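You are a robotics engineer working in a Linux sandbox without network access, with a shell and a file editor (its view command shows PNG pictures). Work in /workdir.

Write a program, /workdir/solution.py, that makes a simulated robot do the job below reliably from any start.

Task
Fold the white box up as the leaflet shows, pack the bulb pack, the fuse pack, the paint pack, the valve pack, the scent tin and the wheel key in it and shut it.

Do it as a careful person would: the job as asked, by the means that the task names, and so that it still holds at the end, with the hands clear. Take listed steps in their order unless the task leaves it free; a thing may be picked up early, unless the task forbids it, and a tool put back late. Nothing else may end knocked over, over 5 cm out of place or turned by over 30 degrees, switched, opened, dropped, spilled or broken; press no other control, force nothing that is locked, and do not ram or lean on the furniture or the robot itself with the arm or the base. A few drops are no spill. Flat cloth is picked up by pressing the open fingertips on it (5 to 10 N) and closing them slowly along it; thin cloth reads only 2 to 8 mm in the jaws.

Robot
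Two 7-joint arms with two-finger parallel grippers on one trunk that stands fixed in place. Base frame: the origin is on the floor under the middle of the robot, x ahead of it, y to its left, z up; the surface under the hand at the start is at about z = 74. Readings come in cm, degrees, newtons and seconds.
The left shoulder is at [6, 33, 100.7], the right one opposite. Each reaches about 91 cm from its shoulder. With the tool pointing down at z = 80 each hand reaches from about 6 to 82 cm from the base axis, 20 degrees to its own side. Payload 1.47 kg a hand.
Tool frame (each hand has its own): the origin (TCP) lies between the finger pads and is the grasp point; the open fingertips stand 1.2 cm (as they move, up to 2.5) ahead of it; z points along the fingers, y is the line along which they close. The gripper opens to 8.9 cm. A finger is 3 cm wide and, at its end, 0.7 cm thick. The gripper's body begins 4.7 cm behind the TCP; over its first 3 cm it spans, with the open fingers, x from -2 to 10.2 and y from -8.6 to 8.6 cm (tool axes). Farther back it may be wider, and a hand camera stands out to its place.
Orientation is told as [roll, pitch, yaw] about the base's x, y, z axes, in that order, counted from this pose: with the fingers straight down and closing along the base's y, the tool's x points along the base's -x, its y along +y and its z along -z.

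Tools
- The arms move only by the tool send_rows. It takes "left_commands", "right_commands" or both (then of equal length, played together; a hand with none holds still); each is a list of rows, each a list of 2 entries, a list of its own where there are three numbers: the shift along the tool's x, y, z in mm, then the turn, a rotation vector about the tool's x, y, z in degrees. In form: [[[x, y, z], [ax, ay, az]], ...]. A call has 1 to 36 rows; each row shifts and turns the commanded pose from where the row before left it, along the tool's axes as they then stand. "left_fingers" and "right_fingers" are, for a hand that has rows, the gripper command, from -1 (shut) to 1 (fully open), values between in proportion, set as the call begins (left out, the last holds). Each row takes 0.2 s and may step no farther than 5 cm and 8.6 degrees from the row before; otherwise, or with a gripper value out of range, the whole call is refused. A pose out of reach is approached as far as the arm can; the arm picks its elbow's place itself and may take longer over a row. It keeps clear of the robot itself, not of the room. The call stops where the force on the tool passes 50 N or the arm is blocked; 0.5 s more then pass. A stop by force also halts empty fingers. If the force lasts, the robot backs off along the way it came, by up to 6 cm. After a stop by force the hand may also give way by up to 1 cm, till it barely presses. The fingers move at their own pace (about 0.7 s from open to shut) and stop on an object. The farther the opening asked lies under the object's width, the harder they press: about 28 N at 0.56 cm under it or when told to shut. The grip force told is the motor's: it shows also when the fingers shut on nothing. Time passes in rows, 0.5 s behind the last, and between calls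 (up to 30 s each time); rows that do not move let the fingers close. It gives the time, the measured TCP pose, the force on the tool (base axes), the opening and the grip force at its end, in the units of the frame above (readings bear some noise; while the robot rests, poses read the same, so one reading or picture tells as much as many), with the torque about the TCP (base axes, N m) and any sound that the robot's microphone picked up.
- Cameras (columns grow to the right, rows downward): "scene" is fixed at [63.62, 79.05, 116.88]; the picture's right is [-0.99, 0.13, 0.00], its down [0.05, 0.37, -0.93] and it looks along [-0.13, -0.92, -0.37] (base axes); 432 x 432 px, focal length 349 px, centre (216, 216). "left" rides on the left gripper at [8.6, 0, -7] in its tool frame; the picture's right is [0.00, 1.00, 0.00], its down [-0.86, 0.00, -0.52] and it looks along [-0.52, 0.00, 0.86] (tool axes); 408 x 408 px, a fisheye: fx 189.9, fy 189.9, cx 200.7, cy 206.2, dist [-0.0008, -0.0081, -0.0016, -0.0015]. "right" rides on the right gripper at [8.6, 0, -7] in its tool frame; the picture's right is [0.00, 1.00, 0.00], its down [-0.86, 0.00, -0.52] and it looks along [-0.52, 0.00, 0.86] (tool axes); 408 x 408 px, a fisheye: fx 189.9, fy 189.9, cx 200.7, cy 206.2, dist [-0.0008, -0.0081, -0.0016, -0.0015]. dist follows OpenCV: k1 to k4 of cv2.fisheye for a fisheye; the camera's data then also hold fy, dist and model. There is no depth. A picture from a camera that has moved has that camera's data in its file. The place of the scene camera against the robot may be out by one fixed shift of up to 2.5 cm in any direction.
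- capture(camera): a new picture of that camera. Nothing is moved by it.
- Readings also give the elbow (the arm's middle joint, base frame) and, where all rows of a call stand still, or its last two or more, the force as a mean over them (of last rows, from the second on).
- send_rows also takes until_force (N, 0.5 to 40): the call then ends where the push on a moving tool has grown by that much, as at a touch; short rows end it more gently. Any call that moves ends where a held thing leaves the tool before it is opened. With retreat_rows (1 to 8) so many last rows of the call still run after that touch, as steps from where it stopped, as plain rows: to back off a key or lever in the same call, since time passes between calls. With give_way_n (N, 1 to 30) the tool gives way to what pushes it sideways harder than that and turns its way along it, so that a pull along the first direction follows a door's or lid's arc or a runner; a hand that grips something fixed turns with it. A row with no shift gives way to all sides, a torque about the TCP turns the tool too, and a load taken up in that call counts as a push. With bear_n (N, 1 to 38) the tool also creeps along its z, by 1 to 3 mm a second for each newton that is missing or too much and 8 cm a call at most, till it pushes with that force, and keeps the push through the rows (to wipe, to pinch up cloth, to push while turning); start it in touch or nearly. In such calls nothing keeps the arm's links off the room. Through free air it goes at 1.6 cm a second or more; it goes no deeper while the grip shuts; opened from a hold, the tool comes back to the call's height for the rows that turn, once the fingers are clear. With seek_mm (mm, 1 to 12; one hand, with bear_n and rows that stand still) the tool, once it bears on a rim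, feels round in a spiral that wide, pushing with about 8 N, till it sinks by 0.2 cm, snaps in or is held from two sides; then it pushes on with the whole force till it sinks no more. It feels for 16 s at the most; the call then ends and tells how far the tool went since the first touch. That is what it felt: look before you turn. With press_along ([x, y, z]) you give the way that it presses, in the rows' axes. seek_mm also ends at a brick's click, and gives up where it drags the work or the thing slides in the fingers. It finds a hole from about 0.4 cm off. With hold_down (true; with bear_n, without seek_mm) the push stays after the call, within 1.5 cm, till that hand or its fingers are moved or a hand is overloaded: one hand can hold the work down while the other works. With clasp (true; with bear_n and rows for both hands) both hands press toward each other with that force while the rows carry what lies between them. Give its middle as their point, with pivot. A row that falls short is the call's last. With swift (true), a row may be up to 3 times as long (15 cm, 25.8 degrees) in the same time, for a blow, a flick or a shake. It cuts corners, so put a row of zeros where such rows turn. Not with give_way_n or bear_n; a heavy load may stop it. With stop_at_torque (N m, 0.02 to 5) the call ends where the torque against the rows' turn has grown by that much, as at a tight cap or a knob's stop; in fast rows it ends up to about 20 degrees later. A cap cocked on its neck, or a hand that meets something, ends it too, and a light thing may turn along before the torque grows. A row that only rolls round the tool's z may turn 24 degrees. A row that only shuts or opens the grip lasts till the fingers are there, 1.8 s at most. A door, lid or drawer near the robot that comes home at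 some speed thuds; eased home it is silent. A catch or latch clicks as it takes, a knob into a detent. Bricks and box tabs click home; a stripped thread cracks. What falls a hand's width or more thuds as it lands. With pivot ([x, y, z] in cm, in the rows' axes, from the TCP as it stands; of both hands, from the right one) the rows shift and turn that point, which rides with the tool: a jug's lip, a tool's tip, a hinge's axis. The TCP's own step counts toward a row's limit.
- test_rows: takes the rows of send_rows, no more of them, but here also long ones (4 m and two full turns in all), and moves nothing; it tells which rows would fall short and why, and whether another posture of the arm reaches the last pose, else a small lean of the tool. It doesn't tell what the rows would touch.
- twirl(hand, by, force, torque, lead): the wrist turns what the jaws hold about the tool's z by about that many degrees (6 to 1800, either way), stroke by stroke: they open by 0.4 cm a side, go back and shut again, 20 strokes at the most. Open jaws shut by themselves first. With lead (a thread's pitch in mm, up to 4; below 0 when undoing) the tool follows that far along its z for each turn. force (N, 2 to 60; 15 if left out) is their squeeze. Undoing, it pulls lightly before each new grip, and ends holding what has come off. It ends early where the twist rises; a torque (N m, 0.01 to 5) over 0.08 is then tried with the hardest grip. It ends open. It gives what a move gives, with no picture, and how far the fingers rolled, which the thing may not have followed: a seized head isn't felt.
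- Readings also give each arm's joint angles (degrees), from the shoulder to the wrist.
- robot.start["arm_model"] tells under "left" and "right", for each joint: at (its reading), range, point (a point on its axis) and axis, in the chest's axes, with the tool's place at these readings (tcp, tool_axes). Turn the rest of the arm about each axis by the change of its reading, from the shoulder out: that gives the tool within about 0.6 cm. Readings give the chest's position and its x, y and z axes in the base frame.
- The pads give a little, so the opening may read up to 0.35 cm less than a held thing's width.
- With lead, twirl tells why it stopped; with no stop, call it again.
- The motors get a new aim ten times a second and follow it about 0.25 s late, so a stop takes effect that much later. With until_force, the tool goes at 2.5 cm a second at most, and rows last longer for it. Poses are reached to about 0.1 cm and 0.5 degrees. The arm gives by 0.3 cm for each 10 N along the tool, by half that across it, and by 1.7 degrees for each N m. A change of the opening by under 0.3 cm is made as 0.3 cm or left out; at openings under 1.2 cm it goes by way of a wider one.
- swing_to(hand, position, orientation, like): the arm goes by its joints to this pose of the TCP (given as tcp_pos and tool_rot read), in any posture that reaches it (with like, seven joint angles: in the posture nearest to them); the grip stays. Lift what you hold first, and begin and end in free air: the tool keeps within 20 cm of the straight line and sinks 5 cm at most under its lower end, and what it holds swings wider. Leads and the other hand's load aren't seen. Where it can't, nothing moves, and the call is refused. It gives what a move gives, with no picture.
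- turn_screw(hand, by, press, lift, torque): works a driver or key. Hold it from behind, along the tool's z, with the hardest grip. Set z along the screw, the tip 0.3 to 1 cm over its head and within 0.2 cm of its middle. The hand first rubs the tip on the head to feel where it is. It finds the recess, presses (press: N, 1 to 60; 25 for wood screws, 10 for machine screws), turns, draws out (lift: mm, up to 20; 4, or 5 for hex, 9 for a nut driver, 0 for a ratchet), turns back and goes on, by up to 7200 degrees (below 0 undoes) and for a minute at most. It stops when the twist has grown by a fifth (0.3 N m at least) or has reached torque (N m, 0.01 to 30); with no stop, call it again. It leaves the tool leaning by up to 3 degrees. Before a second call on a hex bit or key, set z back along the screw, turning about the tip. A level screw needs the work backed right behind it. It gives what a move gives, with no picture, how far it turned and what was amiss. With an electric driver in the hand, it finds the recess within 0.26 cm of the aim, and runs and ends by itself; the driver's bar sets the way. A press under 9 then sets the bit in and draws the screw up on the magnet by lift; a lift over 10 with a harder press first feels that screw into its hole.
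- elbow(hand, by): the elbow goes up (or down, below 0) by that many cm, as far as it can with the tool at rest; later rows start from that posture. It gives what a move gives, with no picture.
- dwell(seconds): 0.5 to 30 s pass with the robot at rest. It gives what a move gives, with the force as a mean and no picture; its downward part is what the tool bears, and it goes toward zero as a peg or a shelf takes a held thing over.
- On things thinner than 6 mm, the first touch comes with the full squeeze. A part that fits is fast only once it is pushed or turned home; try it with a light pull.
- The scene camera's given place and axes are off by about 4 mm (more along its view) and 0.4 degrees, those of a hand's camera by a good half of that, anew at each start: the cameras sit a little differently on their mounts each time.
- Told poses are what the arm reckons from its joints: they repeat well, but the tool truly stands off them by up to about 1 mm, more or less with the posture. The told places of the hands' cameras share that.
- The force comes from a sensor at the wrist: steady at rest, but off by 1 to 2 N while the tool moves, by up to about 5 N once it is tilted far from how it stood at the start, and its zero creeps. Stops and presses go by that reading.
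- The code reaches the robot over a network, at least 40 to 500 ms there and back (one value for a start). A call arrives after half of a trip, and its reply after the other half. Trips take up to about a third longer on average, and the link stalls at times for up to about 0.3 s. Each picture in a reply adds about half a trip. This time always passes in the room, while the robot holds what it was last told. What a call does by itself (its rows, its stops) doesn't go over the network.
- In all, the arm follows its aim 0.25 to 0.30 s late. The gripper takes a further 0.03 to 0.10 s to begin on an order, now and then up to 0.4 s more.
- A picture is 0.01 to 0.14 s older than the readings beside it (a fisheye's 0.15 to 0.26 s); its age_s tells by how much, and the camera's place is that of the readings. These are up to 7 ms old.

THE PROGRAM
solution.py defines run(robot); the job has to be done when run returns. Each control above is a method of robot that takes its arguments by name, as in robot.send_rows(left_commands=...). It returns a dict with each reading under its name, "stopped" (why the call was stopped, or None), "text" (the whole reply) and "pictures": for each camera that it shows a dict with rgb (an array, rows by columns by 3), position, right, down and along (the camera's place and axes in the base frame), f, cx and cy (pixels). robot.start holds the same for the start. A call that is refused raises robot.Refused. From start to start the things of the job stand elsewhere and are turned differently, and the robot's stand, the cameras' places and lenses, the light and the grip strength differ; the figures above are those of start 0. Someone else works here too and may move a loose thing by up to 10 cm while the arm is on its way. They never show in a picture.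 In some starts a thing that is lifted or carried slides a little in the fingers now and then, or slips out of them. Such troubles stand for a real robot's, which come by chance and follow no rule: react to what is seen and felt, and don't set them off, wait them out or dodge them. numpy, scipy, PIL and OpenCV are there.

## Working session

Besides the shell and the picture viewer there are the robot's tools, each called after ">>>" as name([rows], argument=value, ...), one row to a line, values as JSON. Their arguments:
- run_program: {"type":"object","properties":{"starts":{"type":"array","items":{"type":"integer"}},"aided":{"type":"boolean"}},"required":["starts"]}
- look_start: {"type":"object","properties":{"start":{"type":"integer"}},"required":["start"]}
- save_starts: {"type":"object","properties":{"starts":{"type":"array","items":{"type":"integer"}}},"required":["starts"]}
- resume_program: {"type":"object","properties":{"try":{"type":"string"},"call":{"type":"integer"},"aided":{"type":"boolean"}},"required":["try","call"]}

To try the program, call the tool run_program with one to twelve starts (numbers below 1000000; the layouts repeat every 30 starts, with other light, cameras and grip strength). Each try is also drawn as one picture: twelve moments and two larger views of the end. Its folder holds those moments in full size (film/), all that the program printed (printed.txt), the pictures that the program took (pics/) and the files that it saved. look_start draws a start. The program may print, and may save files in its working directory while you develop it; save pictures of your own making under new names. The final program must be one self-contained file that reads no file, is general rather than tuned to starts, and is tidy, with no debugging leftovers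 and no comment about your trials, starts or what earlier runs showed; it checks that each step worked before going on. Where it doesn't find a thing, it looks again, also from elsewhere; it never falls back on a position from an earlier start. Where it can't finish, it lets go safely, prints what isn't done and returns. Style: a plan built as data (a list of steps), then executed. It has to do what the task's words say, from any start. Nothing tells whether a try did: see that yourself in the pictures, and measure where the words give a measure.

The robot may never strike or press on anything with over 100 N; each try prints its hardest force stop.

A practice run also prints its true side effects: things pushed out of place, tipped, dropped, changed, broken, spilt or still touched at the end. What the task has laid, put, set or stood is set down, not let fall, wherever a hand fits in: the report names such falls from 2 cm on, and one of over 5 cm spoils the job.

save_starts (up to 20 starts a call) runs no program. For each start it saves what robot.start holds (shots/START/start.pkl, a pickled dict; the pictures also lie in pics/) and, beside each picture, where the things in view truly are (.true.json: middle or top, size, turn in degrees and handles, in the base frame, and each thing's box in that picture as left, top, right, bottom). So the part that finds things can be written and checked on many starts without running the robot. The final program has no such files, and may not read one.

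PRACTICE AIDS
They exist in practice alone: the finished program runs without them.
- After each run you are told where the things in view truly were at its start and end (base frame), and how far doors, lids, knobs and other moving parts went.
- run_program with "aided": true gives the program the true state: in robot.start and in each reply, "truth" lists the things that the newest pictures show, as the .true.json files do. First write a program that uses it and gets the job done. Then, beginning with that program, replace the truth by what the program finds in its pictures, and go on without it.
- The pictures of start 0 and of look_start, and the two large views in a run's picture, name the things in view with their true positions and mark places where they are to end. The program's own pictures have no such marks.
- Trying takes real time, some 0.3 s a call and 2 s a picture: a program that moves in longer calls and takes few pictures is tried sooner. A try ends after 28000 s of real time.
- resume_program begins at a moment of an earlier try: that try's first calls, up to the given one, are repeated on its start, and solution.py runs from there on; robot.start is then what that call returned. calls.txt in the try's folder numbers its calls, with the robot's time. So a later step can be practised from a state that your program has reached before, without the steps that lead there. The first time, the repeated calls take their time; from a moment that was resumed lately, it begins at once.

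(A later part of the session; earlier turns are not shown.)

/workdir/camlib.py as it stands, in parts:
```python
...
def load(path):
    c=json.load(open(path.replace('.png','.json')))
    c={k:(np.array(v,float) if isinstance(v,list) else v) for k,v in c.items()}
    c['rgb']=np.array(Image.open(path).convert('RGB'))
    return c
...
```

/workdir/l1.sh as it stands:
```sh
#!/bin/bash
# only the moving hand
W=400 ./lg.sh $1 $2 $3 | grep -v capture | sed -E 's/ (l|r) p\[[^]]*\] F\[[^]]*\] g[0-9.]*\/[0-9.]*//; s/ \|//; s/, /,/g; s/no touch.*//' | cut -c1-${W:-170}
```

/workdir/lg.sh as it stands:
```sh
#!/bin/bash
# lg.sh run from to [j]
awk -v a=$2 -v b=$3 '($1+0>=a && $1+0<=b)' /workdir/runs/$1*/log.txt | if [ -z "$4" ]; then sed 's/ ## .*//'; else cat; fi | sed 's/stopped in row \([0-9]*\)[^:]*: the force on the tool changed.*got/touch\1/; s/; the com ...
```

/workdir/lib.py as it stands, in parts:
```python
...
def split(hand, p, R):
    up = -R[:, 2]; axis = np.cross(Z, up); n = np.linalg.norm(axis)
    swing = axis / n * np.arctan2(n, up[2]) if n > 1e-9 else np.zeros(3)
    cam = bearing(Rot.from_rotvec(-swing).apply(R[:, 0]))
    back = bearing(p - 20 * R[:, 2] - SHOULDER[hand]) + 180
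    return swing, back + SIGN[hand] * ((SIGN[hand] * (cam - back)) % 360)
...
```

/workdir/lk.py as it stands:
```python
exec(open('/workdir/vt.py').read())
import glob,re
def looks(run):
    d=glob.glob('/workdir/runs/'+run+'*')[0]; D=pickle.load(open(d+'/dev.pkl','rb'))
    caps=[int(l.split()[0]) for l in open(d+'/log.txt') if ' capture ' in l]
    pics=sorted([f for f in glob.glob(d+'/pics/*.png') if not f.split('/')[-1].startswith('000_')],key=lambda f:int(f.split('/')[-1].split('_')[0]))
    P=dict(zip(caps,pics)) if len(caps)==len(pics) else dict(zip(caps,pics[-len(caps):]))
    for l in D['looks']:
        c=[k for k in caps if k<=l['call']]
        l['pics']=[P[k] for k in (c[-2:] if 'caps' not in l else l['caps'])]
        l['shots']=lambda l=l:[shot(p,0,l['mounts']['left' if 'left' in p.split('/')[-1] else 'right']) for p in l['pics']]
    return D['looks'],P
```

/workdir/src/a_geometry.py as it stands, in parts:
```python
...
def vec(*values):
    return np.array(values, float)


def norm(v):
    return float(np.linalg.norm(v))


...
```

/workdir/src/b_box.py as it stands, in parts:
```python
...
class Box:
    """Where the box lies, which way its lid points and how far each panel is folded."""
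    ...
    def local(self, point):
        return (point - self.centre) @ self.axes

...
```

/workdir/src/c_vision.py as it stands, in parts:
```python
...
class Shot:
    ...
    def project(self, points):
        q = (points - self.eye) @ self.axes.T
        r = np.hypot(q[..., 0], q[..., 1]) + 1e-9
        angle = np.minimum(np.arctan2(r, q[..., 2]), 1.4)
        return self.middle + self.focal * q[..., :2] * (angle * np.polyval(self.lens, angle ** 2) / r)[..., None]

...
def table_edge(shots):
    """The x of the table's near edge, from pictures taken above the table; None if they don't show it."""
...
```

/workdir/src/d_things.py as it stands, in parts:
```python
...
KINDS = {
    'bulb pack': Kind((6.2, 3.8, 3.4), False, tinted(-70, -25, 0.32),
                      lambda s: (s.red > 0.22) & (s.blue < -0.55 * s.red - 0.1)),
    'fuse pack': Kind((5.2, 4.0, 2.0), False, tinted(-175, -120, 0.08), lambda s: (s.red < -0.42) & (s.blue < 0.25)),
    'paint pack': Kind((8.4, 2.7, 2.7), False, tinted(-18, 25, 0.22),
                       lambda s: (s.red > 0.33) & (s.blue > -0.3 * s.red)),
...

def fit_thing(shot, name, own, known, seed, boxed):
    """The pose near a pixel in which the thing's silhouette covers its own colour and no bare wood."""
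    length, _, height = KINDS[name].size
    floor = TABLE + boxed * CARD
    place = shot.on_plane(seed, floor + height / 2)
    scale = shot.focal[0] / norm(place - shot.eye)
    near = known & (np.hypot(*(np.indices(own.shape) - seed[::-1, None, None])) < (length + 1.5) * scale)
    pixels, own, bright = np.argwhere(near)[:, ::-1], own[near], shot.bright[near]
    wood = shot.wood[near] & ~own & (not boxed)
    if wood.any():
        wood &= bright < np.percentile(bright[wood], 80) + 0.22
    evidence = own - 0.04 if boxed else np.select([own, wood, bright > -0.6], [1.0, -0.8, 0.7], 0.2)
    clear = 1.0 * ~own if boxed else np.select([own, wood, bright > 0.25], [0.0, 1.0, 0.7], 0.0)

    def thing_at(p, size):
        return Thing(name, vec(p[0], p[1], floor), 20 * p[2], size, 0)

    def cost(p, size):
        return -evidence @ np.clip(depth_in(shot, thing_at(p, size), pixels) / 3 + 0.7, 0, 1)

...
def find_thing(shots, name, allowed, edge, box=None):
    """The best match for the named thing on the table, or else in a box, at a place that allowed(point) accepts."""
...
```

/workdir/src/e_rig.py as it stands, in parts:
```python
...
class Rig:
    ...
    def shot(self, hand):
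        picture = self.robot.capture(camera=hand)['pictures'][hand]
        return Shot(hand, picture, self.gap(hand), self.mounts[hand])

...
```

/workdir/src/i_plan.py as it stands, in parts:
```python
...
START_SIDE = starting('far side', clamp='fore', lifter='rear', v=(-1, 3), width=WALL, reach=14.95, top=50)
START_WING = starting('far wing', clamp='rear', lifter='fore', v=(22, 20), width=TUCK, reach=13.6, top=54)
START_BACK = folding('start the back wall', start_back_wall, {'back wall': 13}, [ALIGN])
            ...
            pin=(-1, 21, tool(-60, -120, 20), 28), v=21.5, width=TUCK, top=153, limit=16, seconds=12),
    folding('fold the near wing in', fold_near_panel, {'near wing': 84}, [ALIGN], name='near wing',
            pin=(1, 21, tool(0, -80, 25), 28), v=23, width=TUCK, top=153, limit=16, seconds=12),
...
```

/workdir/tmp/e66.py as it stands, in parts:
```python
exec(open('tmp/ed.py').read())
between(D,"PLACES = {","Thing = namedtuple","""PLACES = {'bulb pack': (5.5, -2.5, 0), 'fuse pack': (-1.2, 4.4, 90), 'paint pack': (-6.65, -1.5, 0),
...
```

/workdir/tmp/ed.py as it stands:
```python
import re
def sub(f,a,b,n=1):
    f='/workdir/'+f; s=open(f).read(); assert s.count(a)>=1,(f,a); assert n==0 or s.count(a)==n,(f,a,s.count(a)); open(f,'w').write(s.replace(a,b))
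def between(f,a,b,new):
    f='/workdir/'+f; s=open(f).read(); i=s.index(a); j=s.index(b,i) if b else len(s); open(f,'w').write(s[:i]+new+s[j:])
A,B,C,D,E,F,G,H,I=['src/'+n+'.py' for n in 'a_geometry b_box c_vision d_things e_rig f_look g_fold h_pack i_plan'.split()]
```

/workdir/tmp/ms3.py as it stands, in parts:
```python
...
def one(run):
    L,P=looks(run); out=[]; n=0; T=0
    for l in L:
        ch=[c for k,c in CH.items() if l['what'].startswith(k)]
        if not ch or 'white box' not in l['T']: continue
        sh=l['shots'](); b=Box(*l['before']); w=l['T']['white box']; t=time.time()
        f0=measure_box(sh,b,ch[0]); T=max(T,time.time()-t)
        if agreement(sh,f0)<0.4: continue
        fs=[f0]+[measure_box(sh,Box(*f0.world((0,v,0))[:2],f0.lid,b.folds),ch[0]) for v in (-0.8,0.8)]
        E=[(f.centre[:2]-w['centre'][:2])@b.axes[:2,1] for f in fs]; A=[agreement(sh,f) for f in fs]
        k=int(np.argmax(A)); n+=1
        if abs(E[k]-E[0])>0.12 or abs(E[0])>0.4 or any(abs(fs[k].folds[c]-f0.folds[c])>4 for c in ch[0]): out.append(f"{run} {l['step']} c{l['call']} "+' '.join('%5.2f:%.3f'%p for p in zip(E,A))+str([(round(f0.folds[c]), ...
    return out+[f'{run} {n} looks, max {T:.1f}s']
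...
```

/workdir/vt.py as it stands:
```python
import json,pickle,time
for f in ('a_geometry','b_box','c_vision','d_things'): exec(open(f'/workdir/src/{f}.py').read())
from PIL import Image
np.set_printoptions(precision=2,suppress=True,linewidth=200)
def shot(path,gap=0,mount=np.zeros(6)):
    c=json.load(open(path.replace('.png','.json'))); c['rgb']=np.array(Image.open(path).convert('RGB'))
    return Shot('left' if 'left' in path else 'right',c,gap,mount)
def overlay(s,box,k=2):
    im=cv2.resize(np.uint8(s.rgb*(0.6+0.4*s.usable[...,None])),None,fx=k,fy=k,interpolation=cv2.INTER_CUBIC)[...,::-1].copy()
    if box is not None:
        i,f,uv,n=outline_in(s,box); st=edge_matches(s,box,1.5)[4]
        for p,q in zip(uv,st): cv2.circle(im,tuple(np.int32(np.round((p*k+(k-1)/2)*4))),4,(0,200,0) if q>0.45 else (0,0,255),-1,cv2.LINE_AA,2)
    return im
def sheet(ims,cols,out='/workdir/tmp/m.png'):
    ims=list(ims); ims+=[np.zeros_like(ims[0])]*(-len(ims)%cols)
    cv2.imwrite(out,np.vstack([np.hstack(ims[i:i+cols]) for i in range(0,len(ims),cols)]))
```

```bash
cd /workdir; cat runs/068_start53/notes.txt | cut -c1-200; for s in 47 50; do tail -4 runs/068_start$s/notes.txt | cut -c1-200; done; grep -A3 "TROUBLE" runs/068_start{46,48,50}/notes.txt | cut -c10-200;  cat > tmp/f53.py <<'EOF'
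exec(open('/workdir/lk.py').read())
import sys
d='/workdir/runs/068_start53'
pics=sorted([f for f in glob.glob(d+'/pics/*.png') if not f.split('/')[-1].startswith('000_')],key=lambda f:int(f.split('/')[-1].split('_')[0]))
S=[shot(p) for p in pics[:10]]
e=table_edge(S[:2]); print(e)
for n in KINDS:
    print(n,[ (lambda t: t and (t.foot[:2].round(1).tolist(),round(t.merit,2)))(find_thing([s],n,lambda p:p[0]>e,e)) for s in S])
sheet([overlay(s,None,1) for s in S[:4]],2)
EOF
python tmp/f53.py
```

```text
[0 c19 t39] find the box and the (22.1 -19.7 88.3) 
[0 c34 t72] find the box and the (22.1 -19.7 88.3) 
[0 c51 t106] find the box and the (22.1 -19.7 88.3) 
[0 c68 t140] find the box and the (22.1 -19.7 88.3) 
FAILED at 0 find the box and the things
[21 c535 t1172] pack the wheel key ag0.73 (11.6 -9.1 89.6)  in:s,w,b,p,v,f
[22 c567 t1266] shut the lid ag0.76 (11.7 -9.3 89.0) BW=48 LID=49/48 FL=60/62 nW=82/90 in:s,w,b,p,v,f
[22 c595 t1353] shut the lid ag0.89 (11.7 -9.3 89.0) BW=89/89 LID=94/93 FL=63/87 fBE=84 in:s,w,b,p,v,f
ALL DONE
[21 c491 t1018] pack the wheel key ag0.77 (11.6 9.0 -89.8)  in:w,v,b,f,p,s
[22 c517 t1076] shut the lid ag0.74 (11.7 9.2 -89.5) BW=51 LID=46/47 FL=62/58 in:w,v,b,f,p,s
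[22 c546 t1148] shut the lid ag0.97 (11.6 9.3 -89.3) BW=89/88 LID=93/95 FL=65/85 in:w,v,b,f,p,s
ALL DONE
start46/notes.txt:  TROUBLE at 427: the place for a thing is not free
start46/notes.txt-[16 c445 t1036] pack the bulb pack ag0.65 (11.6 -8.6 90.9) fW=93/92
start46/notes.txt-[16 c462 t1078] pack the bulb pack ag0.65 (11.7 -8.6 91.0)  in:b
start46/notes.txt-[17 c477 t1115] pack the fuse pack ag0.64 (11.7 -8.6 90.9)  in:b,f

start46/notes.txt:  TROUBLE at 503: a thing slipped out of the fingers
start46/notes.txt-[19 c519 t1208] pack the valve pack ag0.69 (11.7 -8.6 91.0)  in:b,f,p
start46/notes.txt-[19 c547 t1274] pack the valve pack ag0.68 (11.7 -8.6 91.0)  in:b,v,f,p
start46/notes.txt-[20 c562 t1316] pack the scent tin ag0.68 (11.7 -8.6 91.0) fBE=88 in:b,f,v,s,p

start48/notes.txt:  TROUBLE at 426: the valve pack is not in the grip
start48/notes.txt-[19 c441 t984] pack the valve pack ag0.72 (11.6 -9.2 89.9) ERR[ 0.16 -0.19] -0.1 tilt0  in:f,b,p
start48/notes.txt-[19 c459 t1028] pack the valve pack ag0.71 (11.6 -9.2 89.9)  in:f,b,v,p
start48/notes.txt-[20 c474 t1068] pack the scent tin ag0.72 (11.7 -9.2 89.8)  in:f,b,p,s,v

start50/notes.txt:  TROUBLE at 442: the scent tin is not in the grip
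start50/notes.txt-[20 c457 t944] pack the scent tin ag0.71 (11.6 9.0 -89.7) fW=96/94 in:b,v,f,p
start50/notes.txt-[20 c474 t979] pack the scent tin ag0.78 (11.6 9.0 -89.7) fBE=91 in:v,b,f,p,s
start50/notes.txt-[21 c491 t1018] pack the wheel key ag0.77 (11.6 9.0 -89.8)  in:w,v,b,f,p,s
41.2000000000003
bulb pack [None, ([59.1, -58.5], np.float64(0.96)), None, ([59.3, -58.7], np.float64(0.95)), None, None, None, ([59.3, -58.7], np.float64(0.95)), None, ([59.2, -58.6], np.float64(0.97))]
fuse pack [None, ([48.6, -42.9], np.float64(0.99)), None, None, None, ([48.5, -42.8], np.float64(1.0)), None, ([48.6, -43.0], np.float64(1.0)), None, ([48.7, -42.9], np.float64(1.0))]
paint pack [None, None, None, None, None, None, None, None, None, None]
valve pack [([53.5, 26.7], np.float64(1.0)), None, None, None, ([53.5, 27.2], np.float64(1.0)), ([53.2, 27.3], np.float64(0.99)), ([53.3, 26.3], np.float64(1.0)), None, ([52.8, 27.2], np.float64(0.93)), None]
scent tin [([65.6, 19.1], np.float64(1.0)), None, ([65.1, 19.1], np.float64(1.0)), None, ([65.6, 19.4], np.float64(1.0)), None, ([65.4, 18.6], np.float64(1.0)), None, ([65.1, 19.4], np.float64(1.0)), ([65.1, 19.4], np.float64(1.0))]
wheel key [([73.0, 24.3], np.float64(0.91)), None, ([72.5, 24.3], np.float64(0.94)), None, ([72.9, 24.5], np.float64(0.89)), None, ([72.9, 23.8], np.float64(0.92)), None, ([72.6, 24.8], np.float64(0.98)), ([72.4, 24.8], np.float64(0.73))]
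```

View /workdir/tmp/m.png

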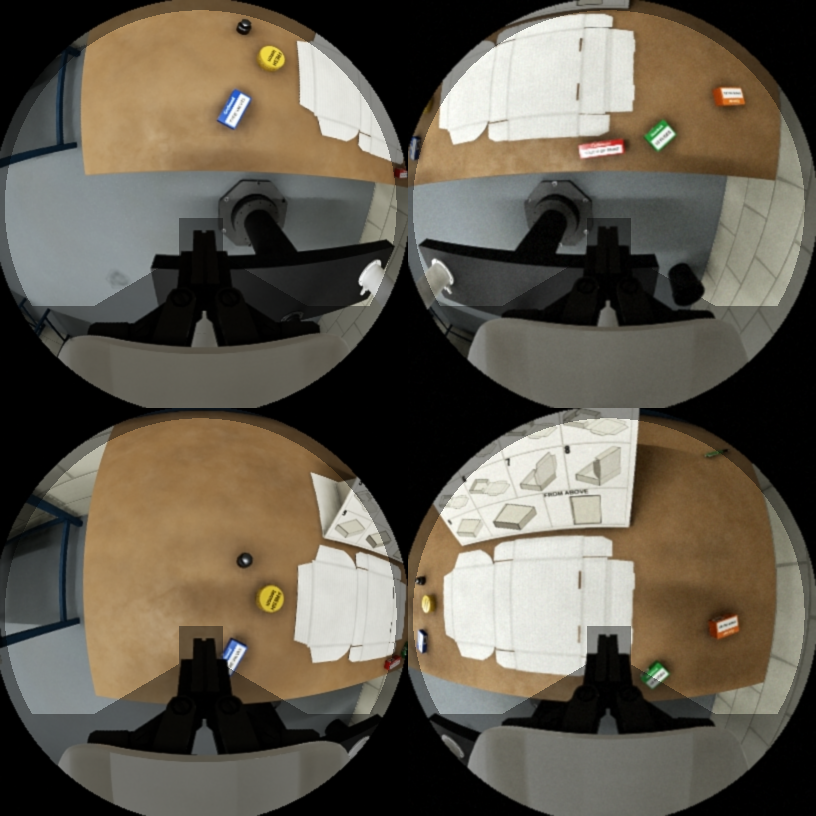

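```bash
cd /workdir; cat > tmp/f53.py <<'EOF'
exec(open('/workdir/lk.py').read())
d='/workdir/runs/068_start53'
pics=sorted([f for f in glob.glob(d+'/pics/*.png') if not f.split('/')[-1].startswith('000_')],key=lambda f:int(f.split('/')[-1].split('_')[0]))
S=[shot(p) for p in pics[:10]]; e=41.2
_f=fit_thing
def fit_thing(*a):
    t=_f(*a); print('  fit',t and (t.foot,round(t.yaw),t.size,round(t.merit,2))); global last; last=t; return t
ims=[]
for i in (1,5,7):
    s=S[i]; own=KINDS['paint pack'].on_wood(s); last=None
    find_thing([s],'paint pack',lambda p:p[0]>e,e)
    u,v=np.int32(s.project(vec(45.9,-31.6,75.3))); sl=np.s_[v-25:v+25,u-40:u+40]
    print(i,own[sl].sum(),np.percentile(s.red[sl],[50,90,95,99]), s.blue[sl][s.red[sl]>0.25].mean())
    a=np.uint8(s.rgb)[...,::-1].copy(); b=a.copy(); b[own]=(255,0,255); b[s.wood&~own]=(0,90,0)
    ims+=[cv2.resize(x[sl],None,fx=5,fy=5,interpolation=0) for x in (a,b)]
sheet(ims,2)
EOF
python tmp/f53.py
```

```text
  fit (array([ 48.92, -30.38,  74.  ]), 6, (8.4, 2.7, 2.7), np.float64(0.04))
1 134 [-0.04  0.08  0.24  0.88] 0.21749008
  fit (array([ 48.64, -29.21,  74.  ]), -1, (8.4, 2.7, 2.7), np.float64(0.48))
5 287 [0.01 0.2  0.55 1.29] 0.14218259
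  fit (array([ 49.43, -31.45,  74.  ]), 8, (8.4, 2.7, 2.7), np.float64(0.0))
7 40 [-0.08 -0.02  0.01  0.29] 0.19756915
```

View /workdir/tmp/m.png

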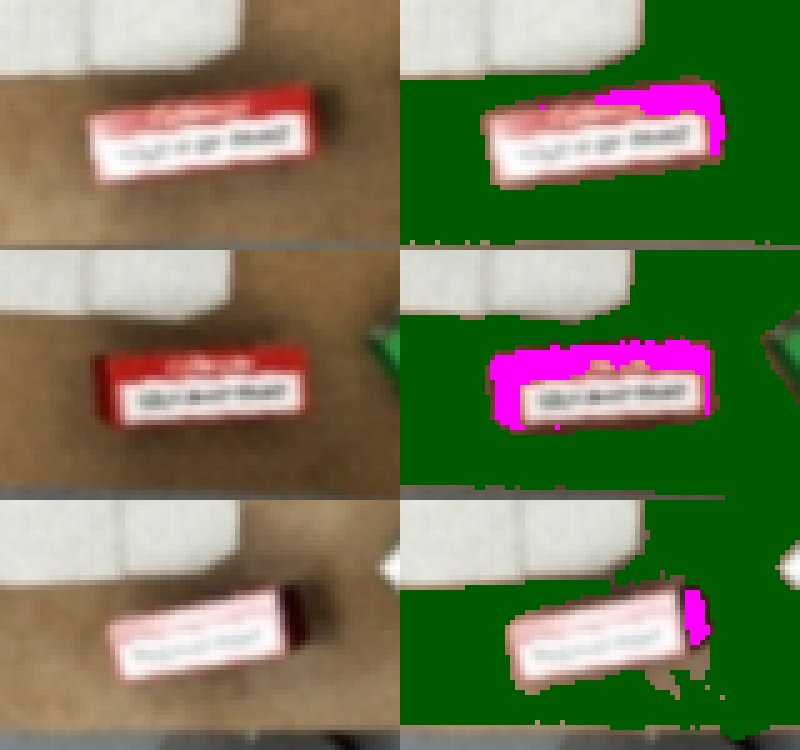

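```bash
cd /workdir; cat > tmp/e69.py <<'EOF'
exec(open('tmp/ed.py').read())
sub(D,'''def fit_thing(shot, name''','''def wide_parts(mask, radius):
    """The parts of a mask that a disc of this radius reaches while it stays inside."""
    cores = cv2.distanceTransform(np.uint8(mask), cv2.DIST_L2, 5) > radius
    return cv2.distanceTransform(np.uint8(~cores), cv2.DIST_L2, 5) < 1.3 * radius


def fit_thing(shot, name''')
sub(D,'''    pixels, own, bright = np.argwhere(near)[:, ::-1], own[near], shot.bright[near]
''','''    card = wide_parts(~shot.wood & (shot.bright > 0.1), 3.2 * scale)[near]     # too wide to be a pack's label
    pixels, own, bright = np.argwhere(near)[:, ::-1], own[near], shot.bright[near]
''')
sub(D,"np.select([own, wood, bright > -0.6], [1.0, -0.8, 0.7], 0.2)","np.select([own, wood, card, bright > -0.6], [1.0, -0.8, 0.0, 0.7], 0.2)")
EOF
cp src/d_things.py tmp/d_old.py; python tmp/e69.py; cat > tmp/fr.py <<'EOF'
exec(open('/workdir/lk.py').read())
import sys
from multiprocessing import Pool
OLD=dict(globals()); exec(open('/workdir/tmp/d_old.py').read(),OLD)
def one(d):
    D=pickle.load(open(d+'/dev.pkl','rb'))
    pics=sorted([f for f in glob.glob(d+'/pics/*.png') if not f.split('/')[-1].startswith('000_')],key=lambda f:int(f.split('/')[-1].split('_')[0]))
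    l=D['looks'][0] if D['looks'] else None
    caps=[int(x.split()[0]) for x in open(d+'/log.txt') if ' capture ' in x]
    n=int(re.search(r'\[0 c(\d+)',open(d+'/notes.txt').read())[1]); S=[shot(p) for p in pics[:min(10,sum(c<=n for c in caps))]]
    e=table_edge(S[:2]); out=[]; cnt=[0,0]
    for name in list(KINDS)[:5]:
        for i,s in enumerate(S):
            a,b=(f([s],name,lambda p:p[0]>e,e) for f in (OLD['find_thing'],find_thing)); cnt[0]+=a is not None; cnt[1]+=b is not None
            if (a is None)!=(b is None) or a and (norm(a.foot-b.foot)>0.3 or a.size!=b.size): out.append(f'{name[:2]}{i} '+' -> '.join('None' if t is None else f'{t.foot[:2].round(1)} {t.size[2]} m{t.merit:.2f}' for t in (a,b)))
    return d[-11:]+f' {cnt} '+' | '.join(out)
with Pool(2) as p:
    for r in p.imap(one,[d for a in sys.argv[1:] for d in sorted(glob.glob('/workdir/runs/'+a+'*'))]): print(r,flush=True)
EOF
time python tmp/fr.py 068 056 052
```

```text
068_start41 [11, 11] 
068_start42 [7, 7] 
068_start43 [6, 6] 
068_start45 [7, 7] 
068_start46 [7, 7] 
068_start47 [6, 6] 
068_start48 [8, 8] 
068_start50 [8, 8] 
068_start51 [5, 5] 
068_start52 [5, 5] 
068_start53 [19, 21] pa1 None -> [ 45.8 -31.6] 2.7 m0.96 | pa5 None -> [ 45.8 -31.4] 2.7 m1.00
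068_start54 [7, 7] 
056_start31 [7, 7] 
056_start36 [8, 8] 
056_start37 [8, 8] 
056_start38 [6, 6] 
056_start39 [15, 15] fu7 [ 50.7 -13.3] 2.0 m0.65 -> [ 50.5 -14.3] 2.0 m0.91
056_start40 [8, 8] 
056_start44 [8, 8] 
056_start49 [6, 6] 
052_start30 [6, 6] 
052_start31 [7, 7] 
052_start32 [6, 6] 
052_start33 [6, 6] 
052_start34 [8, 8] 
052_start35 [13, 13] 
052_start44 [8, 8] 
052_start49 [6, 6] 
real	0m37.493s
user	1m9.646s
sys	0m3.947s
```

```bash
cd /workdir; ./l1.sh 068_start47 536 558 | cut -c1-130 | grep -v capture; echo;  ./l1.sh 068_start50 492 512 | cut -c1-130 | grep -v capture; echo; grep -n "^--- 22" runs/068_start54/log.txt; grep -A24 "^--- 22" runs/068_start54/log.txt | cut -d' ' -f1 | tr '\n' ' '
```

```text
536 t=1180 l* p[48.08,26.97,88.29] F[2.0,-0.8,1.1] g6.81/0.0 
537 t=1182 l* p[48.12,18.38,81.46] F[1.8,-0.8,1.1] g6.81/0.0 
538 t=1185 r* p[47.62,-18.27,83.18] F[-0.1,0.5,-0.2] g0.0/20.4 
539 t=1187 r* p[47.65,-18.29,81.13] F[-0.1,0.4,1.2] g0.0/20.0 touch1
540 t=1188 r* p[47.66,-18.29,80.97] F[0.3,0.8,11.1] g0.0/20.5 
541 t=1189 r* p[47.65,-18.29,80.95] F[1.7,2.0,12.8] g0.0/20.0 
544 t=1193 l* p[48.01,3.32,87.69] F[1.9,0.2,0.8] g6.81/0.0 
545 t=1196 l* p[47.93,-2.56,83.41] F[2.2,1.3,1.5] g6.81/0.1 
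546 t=1199 l* p[48.02,-2.49,81.27] F[0.3,0.9,2.4] g6.81/0.1 
547 t=1201 r* p[47.56,-18.25,81.43] F[0.2,-0.6,-0.9] g0.0/20.7 
548 t=1207 r* p[47.63,-20.32,83.85] F[-0.1,0.7,-0.3] g0.0/19.9 
549 t=1210 r* p[47.64,-17.44,81.8] F[-0.7,-2.2,-0.5] g0.0/20.4 
550 t=1212 l* p[48.08,-2.81,80.79] F[1.6,0.8,5.1] g6.87/1.4 
551 t=1214 r* p[47.45,-25.53,87.86] F[0.0,0.3,-0.6] g0.0/20.2 
552 t=1216 l* p[48.08,-3.01,80.87] F[-1.8,1.1,10.4] g7.08/5.7 
553 t=1217 l* p[48.15,-3.09,80.85] F[-3.7,3.2,16.8] g7.11/9.7 
554 t=1219 l* p[48.16,-3.13,80.81] F[-4.6,3.7,21.1] g7.2/11.9 
555 t=1224 r p[47.43,-25.48,87.83] F[-0.2,0.4,-0.6] g0.0/19.7 
556 t=1226 l* p[48.35,-3.0,87.0] F[1.1,-0.7,1.1] g6.75/0.1 stopped in row 3 (left hand): the held thing left the tool
557 t=1230 l* p[43.33,17.97,100.02] F[0.1,-1.0,0.4] g0.0/19.2 r* p[42.18,-10.97,91.0] F[0.0,0.5,-0.2] g0.0/20.7 

492 t=1024 r* p[47.91,-27.15,88.23] F[0.2,1.1,-0.7] g6.8/0.1 
493 t=1026 r* p[47.85,-18.4,81.53] F[0.2,0.8,-0.7] g6.8/0.1 
494 t=1029 l* p[47.88,18.35,83.19] F[-0.4,-1.2,0.4] g0.0/21.6 
495 t=1030 l* p[47.88,18.34,81.11] F[-0.6,-0.9,2.2] g0.0/21.0 touch1
496 t=1032 l* p[47.88,18.38,80.97] F[0.4,-2.4,11.3] g0.0/21.3 
497 t=1032 l* p[47.87,18.38,80.94] F[1.0,-1.8,13.4] g0.0/21.7 
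500 t=1036 r* p[47.81,-3.5,87.75] F[0.4,0.6,-1.0] g6.8/0.1 
501 t=1039 r* p[47.76,2.49,83.41] F[0.6,-1.3,0.1] g6.8/0.2 
502 t=1042 r* p[47.8,2.39,81.37] F[-0.1,-0.8,0.8] g6.8/0.4 
503 t=1044 l* p[47.85,18.35,81.41] F[-0.3,-1.2,0.4] g0.0/21.2 
504 t=1050 l* p[47.83,20.56,84.15] F[-0.5,-0.6,0.8] g0.0/21.0 
505 t=1053 l* p[47.84,17.54,81.7] F[0.7,2.3,0.8] g0.0/22.2 
506 t=1055 r* p[47.82,2.78,80.82] F[-1.8,-0.9,3.9] g6.89/2.4 
507 t=1057 l* p[47.77,25.59,87.57] F[-0.5,-0.3,1.0] g0.0/21.3 
508 t=1059 r* p[47.83,2.97,80.9] F[-1.5,-0.3,7.5] g6.95/3.2 
509 t=1060 r* p[47.84,3.02,80.85] F[-4.3,-2.1,12.8] g7.04/9.1 
510 t=1062 r* p[47.85,3.06,80.82] F[-5.7,-3.1,17.8] g7.13/12.4 
511 t=1067 r p[47.88,3.07,80.82] F[-5.1,-2.7,17.5] g7.08/12.1 
512 t=1069 r* p[47.7,2.93,86.08] F[-0.5,0.1,-0.3] g6.93/0.5 stopped in row 3 (right hand): the held thing left the tool

570:--- 22 shut the lid #0
--- 511 512 513 514 515 516 517 518 519 520 521 522 523 524 525 526 527 528 529 530 531 532 533 534 
```

```bash
cd /workdir; cat > tmp/sh.py <<'EOF'
import glob,re,pickle,sys,numpy as np
exec(open('/workdir/vt.py').read())
for a in sys.argv[1:]:
  for d in sorted(glob.glob('/workdir/runs/'+a+'*')):
    L=open(d+'/log.txt').read().split('\n'); D=pickle.load(open(d+'/dev.pkl','rb'))
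    for i,l in enumerate(L):
        if l.startswith('--- 22 shut'):
            rows=[x for x in L[i+1:i+26] if '*' in x.split('##')[0] and ' p[' in x]; c=int(rows[0].split()[0])
            lk=[k for k in D['looks'] if k['call']<c][-1]; b=Box(*lk['after']); w=lk['T']['white box']
            def get(x):
                m=re.search(r'[lr]\* p(\[[^\]]*\]) F(\[[^\]]*\])',x); return b.local(np.array(eval(m[1]))),np.array(eval(m[2]))@b.axes
            G=[get(x) for x in rows]; k=next(j for j,g in enumerate(G) if g[0][1]<-10.5 and g[0][2]>8 and j>5)
            err=b.local(vec(*w['centre']))[:2]; bu=b.local(vec(*lk['T']['bulb pack']['centre']))
            nxt=next(x for x in L[i:] if x.startswith('[22'))
            print(d[-6:].replace('tart',''),l[-2:],'err',err,'FL%.0f/%s'%(b.folds['flap'],lk['truth'].get('flap')),'W%.0f/%s %.0f/%s'%(b.folds['far wing'],lk['truth'].get('far wing'),b.folds['near wing'],lk['truth'].get('near wing')),'bu%.1f'%bu[1],'| c20 %.2f %.1f'%(G[k-2][0][2],G[k-2][1][2]),'| tuck %.2f %.1f'%(G[k+1][0][1],G[k+1][1][1]),'|',' '.join('%.2f:%.0f'%(g[0][2],g[1][2]) for g in [G[k+2]]+G[k+4:k+8]),re.search(r'LID=\S+',nxt)[0])
EOF
python tmp/sh.py 068 056
```

```text
41 #0 err [-0.1  -0.01] FL56/56.4 W93/None 89/89.4 bu-2.4 | c20 7.25 4.7 | tuck -8.46 -3.7 | 6.54:6 6.19:3 5.86:2 5.60:3 5.44:4 LID=95/95
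42 #0 err [-0.12  0.12] FL58/57.8 W94/92.6 85/89.8 bu-2.2 | c20 7.15 4.6 | tuck -8.45 -3.1 | 6.47:5 6.04:2 5.71:2 5.44:3 5.28:4 LID=94/94
43 #0 err [-0.08 -0.09] FL54/55.9 W95/93.6 84/90.0 bu-2.3 | c20 7.13 4.5 | tuck -8.44 -3.3 | 6.53:6 6.15:3 5.67:2 5.54:3 5.36:4 LID=87/95
45 #0 err [-0.04  0.08] FL56/58.0 W92/None 121/89.3 bu-2.1 | c20 7.22 3.8 | tuck -8.44 -3.0 | 6.59:6 6.15:3 5.79:2 5.52:4 5.36:4 LID=92/93
46 #0 err [-0.09  0.07] FL56/56.0 W93/None 83/89.5 bu-2.4 | c20 7.13 2.7 | tuck -8.40 -3.0 | 6.48:4 6.11:2 5.64:1 5.43:3 5.27:3 LID=94/95
47 #0 err [-0.07  0.07] FL59/58.9 W92/90.3 83/89.8 bu-2.4 | c20 7.27 2.4 | tuck -8.37 -2.2 | 6.79:5 6.87:10 6.85:17 6.81:21 13.00:1 LID=49/48
47 #1 err [-0.06  0.03] FL60/62.4 W91/90.3 82/89.7 bu-2.5 | c20 7.35 7.3 | tuck -8.37 -1.8 | 6.69:9 6.32:6 5.97:6 5.69:7 5.56:8 LID=94/93
48 #0 err [-0.19  0.16] FL58/57.3 W94/92.5 85/89.6 bu-2.6 | c20 7.23 4.4 | tuck -8.42 -2.9 | 6.57:5 6.09:3 5.75:2 5.57:4 5.35:5 LID=95/95
50 #0 err [-0.1  -0.12] FL55/56.9 W96/94.0 85/89.7 bu-2.7 | c20 7.37 0.8 | tuck -8.56 -2.3 | 6.82:4 6.90:8 6.85:13 6.82:18 12.08:-0 LID=46/47
50 #1 err [-0.17 -0.14] FL62/58.3 W96/None 85/89.7 bu-2.7 | c20 7.41 5.8 | tuck -8.40 -2.4 | 6.64:5 6.28:3 5.89:2 5.58:2 5.47:3 LID=93/95
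51 #0 err [ 0.03 -0.07] FL56/56.9 W93/92.6 89/89.6 bu-2.5 | c20 7.14 1.6 | tuck -8.46 -2.0 | 6.56:4 6.34:3 5.85:3 5.50:3 5.35:4 LID=94/95
52 #0 err [-0.14  0.07] FL57/57.2 W94/None 84/89.2 bu-2.2 | c20 7.22 4.0 | tuck -8.40 -2.5 | 6.60:6 6.16:3 5.66:1 5.54:3 5.33:4 LID=95/95
54 #0 err [-0.12  0.19] FL58/58.0 W93/None 84/89.5 bu-2.3 | c20 7.19 1.0 | tuck -8.43 -3.2 | 6.62:3 6.16:1 5.89:2 5.56:2 5.43:3 LID=94/94
31 #0 err [-0.16 -0.01] FL58/57.6 W95/93.1 84/89.5 bu-2.7 | c20 7.18 2.2 | tuck -8.47 -2.9 | 6.52:4 6.25:3 5.74:1 5.54:3 5.40:4 LID=95/95Traceback (most recent call last):
  File "/workdir/tmp/sh.py", line 12, in <module>
    G=[get(x) for x in rows]; k=next(j for j,g in enumerate(G) if g[0][1]<-10.5 and g[0][2]>8 and j>5)
                                ~~~~^^^^^^^^^^^^^^^^^^^^^^^^^^^^^^^^^^^^^^^^^^^^^^^^^^^^^^^^^^^^^^^^^^
StopIteration
```

```bash
cd /workdir; for s in "47 548 552" "50 504 508" "54 524 528"; do set -- $s; awk -v a=$2 -v b=$3 '$1>=a && $1<=b' runs/068_start$1/log.txt | cut -d'#' -f1 | sed 's/, /,/g' | cut -c1-140; echo; done; cat > solution.py <<'EOF'
def run(robot):
    for c in ('scene','left','right'):
        r=robot.capture(camera=c)
        print(c,[(t['name'][10:],t.get('now'),t['centre']) for t in r['truth'] if t['name'] in('white box','white box lid','white box lid flap','white box back wall','white box wall top','white box front wall','white box inner wall') or 'wing' in t['name']])
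EOF
```

```text
548 t=1207 l p[48.06,-2.5,81.31] F[1.4,-0.4,2.3] g6.84/0.6 | r* p[47.63,-20.32,83.85] F[-0.1,0.7,-0.3] g0.0/19.9  
549 t=1210 l p[48.09,-2.48,81.44] F[0.4,1.0,4.8] g6.87/1.6 | r* p[47.64,-17.44,81.8] F[-0.7,-2.2,-0.5] g0.0/20.4  
550 t=1212 l* p[48.08,-2.81,80.79] F[1.6,0.8,5.1] g6.87/1.4 | r p[47.66,-17.48,81.81] F[-0.1,-1.8,-1.5] g0.0/20.2  
551 t=1214 l p[48.07,-2.8,80.75] F[1.4,0.9,4.9] g6.87/2.0 | r* p[47.45,-25.53,87.86] F[0.0,0.3,-0.6] g0.0/20.2  
552 t=1216 l* p[48.08,-3.01,80.87] F[-1.8,1.1,10.4] g7.08/5.7 | r p[47.44,-25.49,87.81] F[0.0,0.5,-0.5] g0.0/20.2  

504 t=1050 l* p[47.83,20.56,84.15] F[-0.5,-0.6,0.8] g0.0/21.0 | r p[47.81,2.42,81.38] F[-0.6,-0.4,1.0] g6.8/0.1  
505 t=1053 l* p[47.84,17.54,81.7] F[0.7,2.3,0.8] g0.0/22.2 | r p[47.79,2.39,81.51] F[-1.6,-1.4,3.5] g6.89/1.4  
506 t=1055 l p[47.8,17.56,81.69] F[-0.8,1.9,0.6] g0.0/22.0 | r* p[47.82,2.78,80.82] F[-1.8,-0.9,3.9] g6.89/2.4  
507 t=1057 l* p[47.77,25.59,87.57] F[-0.5,-0.3,1.0] g0.0/21.3 | r p[47.82,2.75,80.73] F[-1.4,-1.1,3.1] g6.84/1.4  
508 t=1059 l p[47.77,25.61,87.58] F[-0.4,-0.6,0.8] g0.0/20.6 | r* p[47.83,2.97,80.9] F[-1.5,-0.3,7.5] g6.95/3.2  

524 t=1100 l p[52.66,-2.57,81.26] F[-2.2,1.7,3.0] g6.89/1.3 | r* p[52.73,-17.62,81.82] F[-1.2,-3.2,-0.4] g0.0/16.3  
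525 t=1101 l* p[52.69,-2.9,80.62] F[-2.3,1.3,3.4] g6.89/1.5 | r p[52.75,-17.63,81.82] F[-0.6,-3.1,-0.4] g0.0/16.1  
526 t=1103 l p[52.69,-2.88,80.59] F[-2.1,1.3,3.2] g6.89/0.9 | r* p[52.63,-25.58,87.86] F[-0.7,-0.5,-1.1] g0.0/17.6  
527 t=1104 l* p[52.71,-3.04,80.16] F[-0.2,0.8,1.4] g6.84/0.0 | r p[52.66,-25.62,87.87] F[-0.4,-0.4,-0.5] g0.0/17.1  
528 t=1105 l* p[52.69,-3.06,79.89] F[-0.4,1.0,1.6] g6.84/0.4 | r p[52.66,-25.62,87.87] F[-0.4,-0.7,-0.5] g0.0/17.2  
```

>>> resume_program(try="068_start47", call=552, aided=true)

```text
start 47: the program ran to its end; ended at 1217 s after 3 calls; force stops 0; side effects: ws kit back is still touched; ws kit lid is still touched; picture: runs/069_start47/film.png
truly, at the start (base frame, cm): white box middle [57.1, -9.1, 74.1], turned 31.0 degrees; bulb pack middle [53.9, -38.1, 75.7], turned -122.0 degrees; white box inside top [57.0, -9.0, 74.3], turned 31.0 degrees; fuse pack middle [45.3, -31.7, 75.0], turned 96.0 degrees; paint pack middle [69.3, -34.8, 75.3], turned -9.0 degrees; valve pack middle [56.6, 30.2, 75.1], turned -1.0 degrees; scent tin middle [40.8, 29.9, 75.3], turned -3.0 degrees; wheel key middle [66.6, 34.1, 75.8], turned 120.0 degrees; white box lid flap middle [41.7, 16.9, 74.1], turned to 0.0 degrees (shut 90.0, open 0.0); white box lid middle [46.6, 8.6, 74.1], turned to -0.0 degrees (shut 90.0, open 0.0); white box right lid wing middle [56.4, 14.8, 74.1], turned to 0.0 degrees (shut 90.0, open 0.0); white box left lid wing middle [36.5, 3.0, 74.1], turned to 0.0 degrees (shut 90.0, open 0.0); white box left side middle [46.3, -15.5, 74.1], turned to 0.0 degrees (shut 90.0, open 0.0); white box back wall middle [51.7, 0.0, 74.1], turned to -0.0 degrees (shut 90.0, open 0.0);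 white box left front ear middle [51.8, -24.8, 74.1], turned to -0.0 degrees (shut 90.0, open 0.0); white box left back ear middle [41.0, -6.5, 74.1], turned to 0.0 degrees (shut 90.0, open 0.0)
truly, at the end (base frame, cm): white box middle [47.7, -9.0, 74.1], turned 0.0 degrees; paint pack middle [41.1, -10.6, 75.6], turned -90.0 degrees; white box back wall middle [47.7, -0.7, 76.6], turned to 86.7 degrees (shut 90.0, open 0.0); white box lid middle [47.7, -8.0, 80.9], turned to 78.8 degrees (shut 90.0, open 0.0); white box right back ear middle [55.2, -1.2, 76.6], turned to 89.3 degrees (shut 90.0, open 0.0); white box right lid wing middle [57.4, -8.8, 79.2], turned to 90.3 degrees (shut 90.0, open 0.0); white box left lid wing middle [38.0, -8.7, 79.2], turned to 89.7 degrees (shut 90.0, open 0.0); white box lid flap middle [47.7, -15.9, 80.9], turned to 89.5 degrees (shut 90.0, open 0.0); white box right side middle [57.9, -9.1, 76.6], turned to 89.1 degrees (shut 90.0, open 0.0); white box wall top middle [47.7, -16.9, 79.0], turned to 88.6 degrees (shut 90.0, open 0.0); white box left side middle [37.5, -9.0, 76.6], turned to 89.1 degrees (shut 90.0, open 0.0); white box front wall middle [47.7, -17.2, 76.6], turned to 89.4 degrees (shut 90.0, open 0.0); leaflet middle [90.6, -10.2, 87.3], turned -94.0 degrees
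truly, parts that move: white box lid flap turns from 90 (shut) to 0 (open) degrees: 0 at the start, 0 to 107.3 on the way, 89.5 at the end; white box lid turns from 90 (shut) to 0 (open) degrees: -0 at the start, -1.5 to 78.8 on the way, 78.8 at the end; white box right lid wing turns from 90 (shut) to 0 (open) degrees: 0 at the start, 0 to 151.2 on the way, 90.3 at the end; white box left lid wing turns from 90 (shut) to 0 (open) degrees: 0 at the start, 0 to 150.2 on the way, 89.7 at the end; white box left side turns from 90 (shut) to 0 (open) degrees: 0 at the start, 0 to 138 on the way, 89.1 at the end; white box back wall turns from 90 (shut) to 0 (open) degrees: -0 at the start, -1.6 to 90.5 on the way, 86.7 at the end; white box left front ear turns from 90 (shut) to 0 (open) degrees: -0 at the start, -7.2 to 139.9 on the way, 89.6 at the end; white box left back ear turns from 90 (shut) to 0 (open) degrees: 0 at the start, -7.1 to 142.8 on the way, 89.3 at the end
scene [('', None, [47.7, -9.0, 74.1]), ('back wall', 86.8, [47.7, -0.7, 76.6]), ('lid', 78.7, [47.7, -8.0, 80.9]), ('right lid wing', 90.3, [57.4, -8.8, 79.2]), ('left lid wing', 89.7, [38.0, -8.7, 79.2]), ('lid flap', 89.7, [47.7, -15.9, 80.9])]
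left [('', None, [47.7, -9.0, 74.1]), ('back wall', 86.7, [47.7, -0.7, 76.6]), ('lid', 78.8, [47.7, -8.0, 80.9]), ('right lid wing', 90.3, [57.4, -8.8, 79.2]), ('left lid wing', 89.7, [38.0, -8.7, 79.2]), ('lid flap', 89.6, [47.7, -15.9, 80.9])]
right [('', None, [47.7, -9.0, 74.1]), ('back wall', 86.7, [47.7, -0.7, 76.6]), ('lid', 78.8, [47.7, -8.0, 80.9]), ('right lid wing', 90.3, [57.4, -8.8, 79.2]), ('left lid wing', 89.7, [38.0, -8.7, 79.2]), ('lid flap', 89.6, [47.7, -15.9, 80.9]), ('wall top', 88.6, [47.7, -16.9, 79.0]), ('front wall', 89.4, [47.7, -17.2, 76.6])]
```

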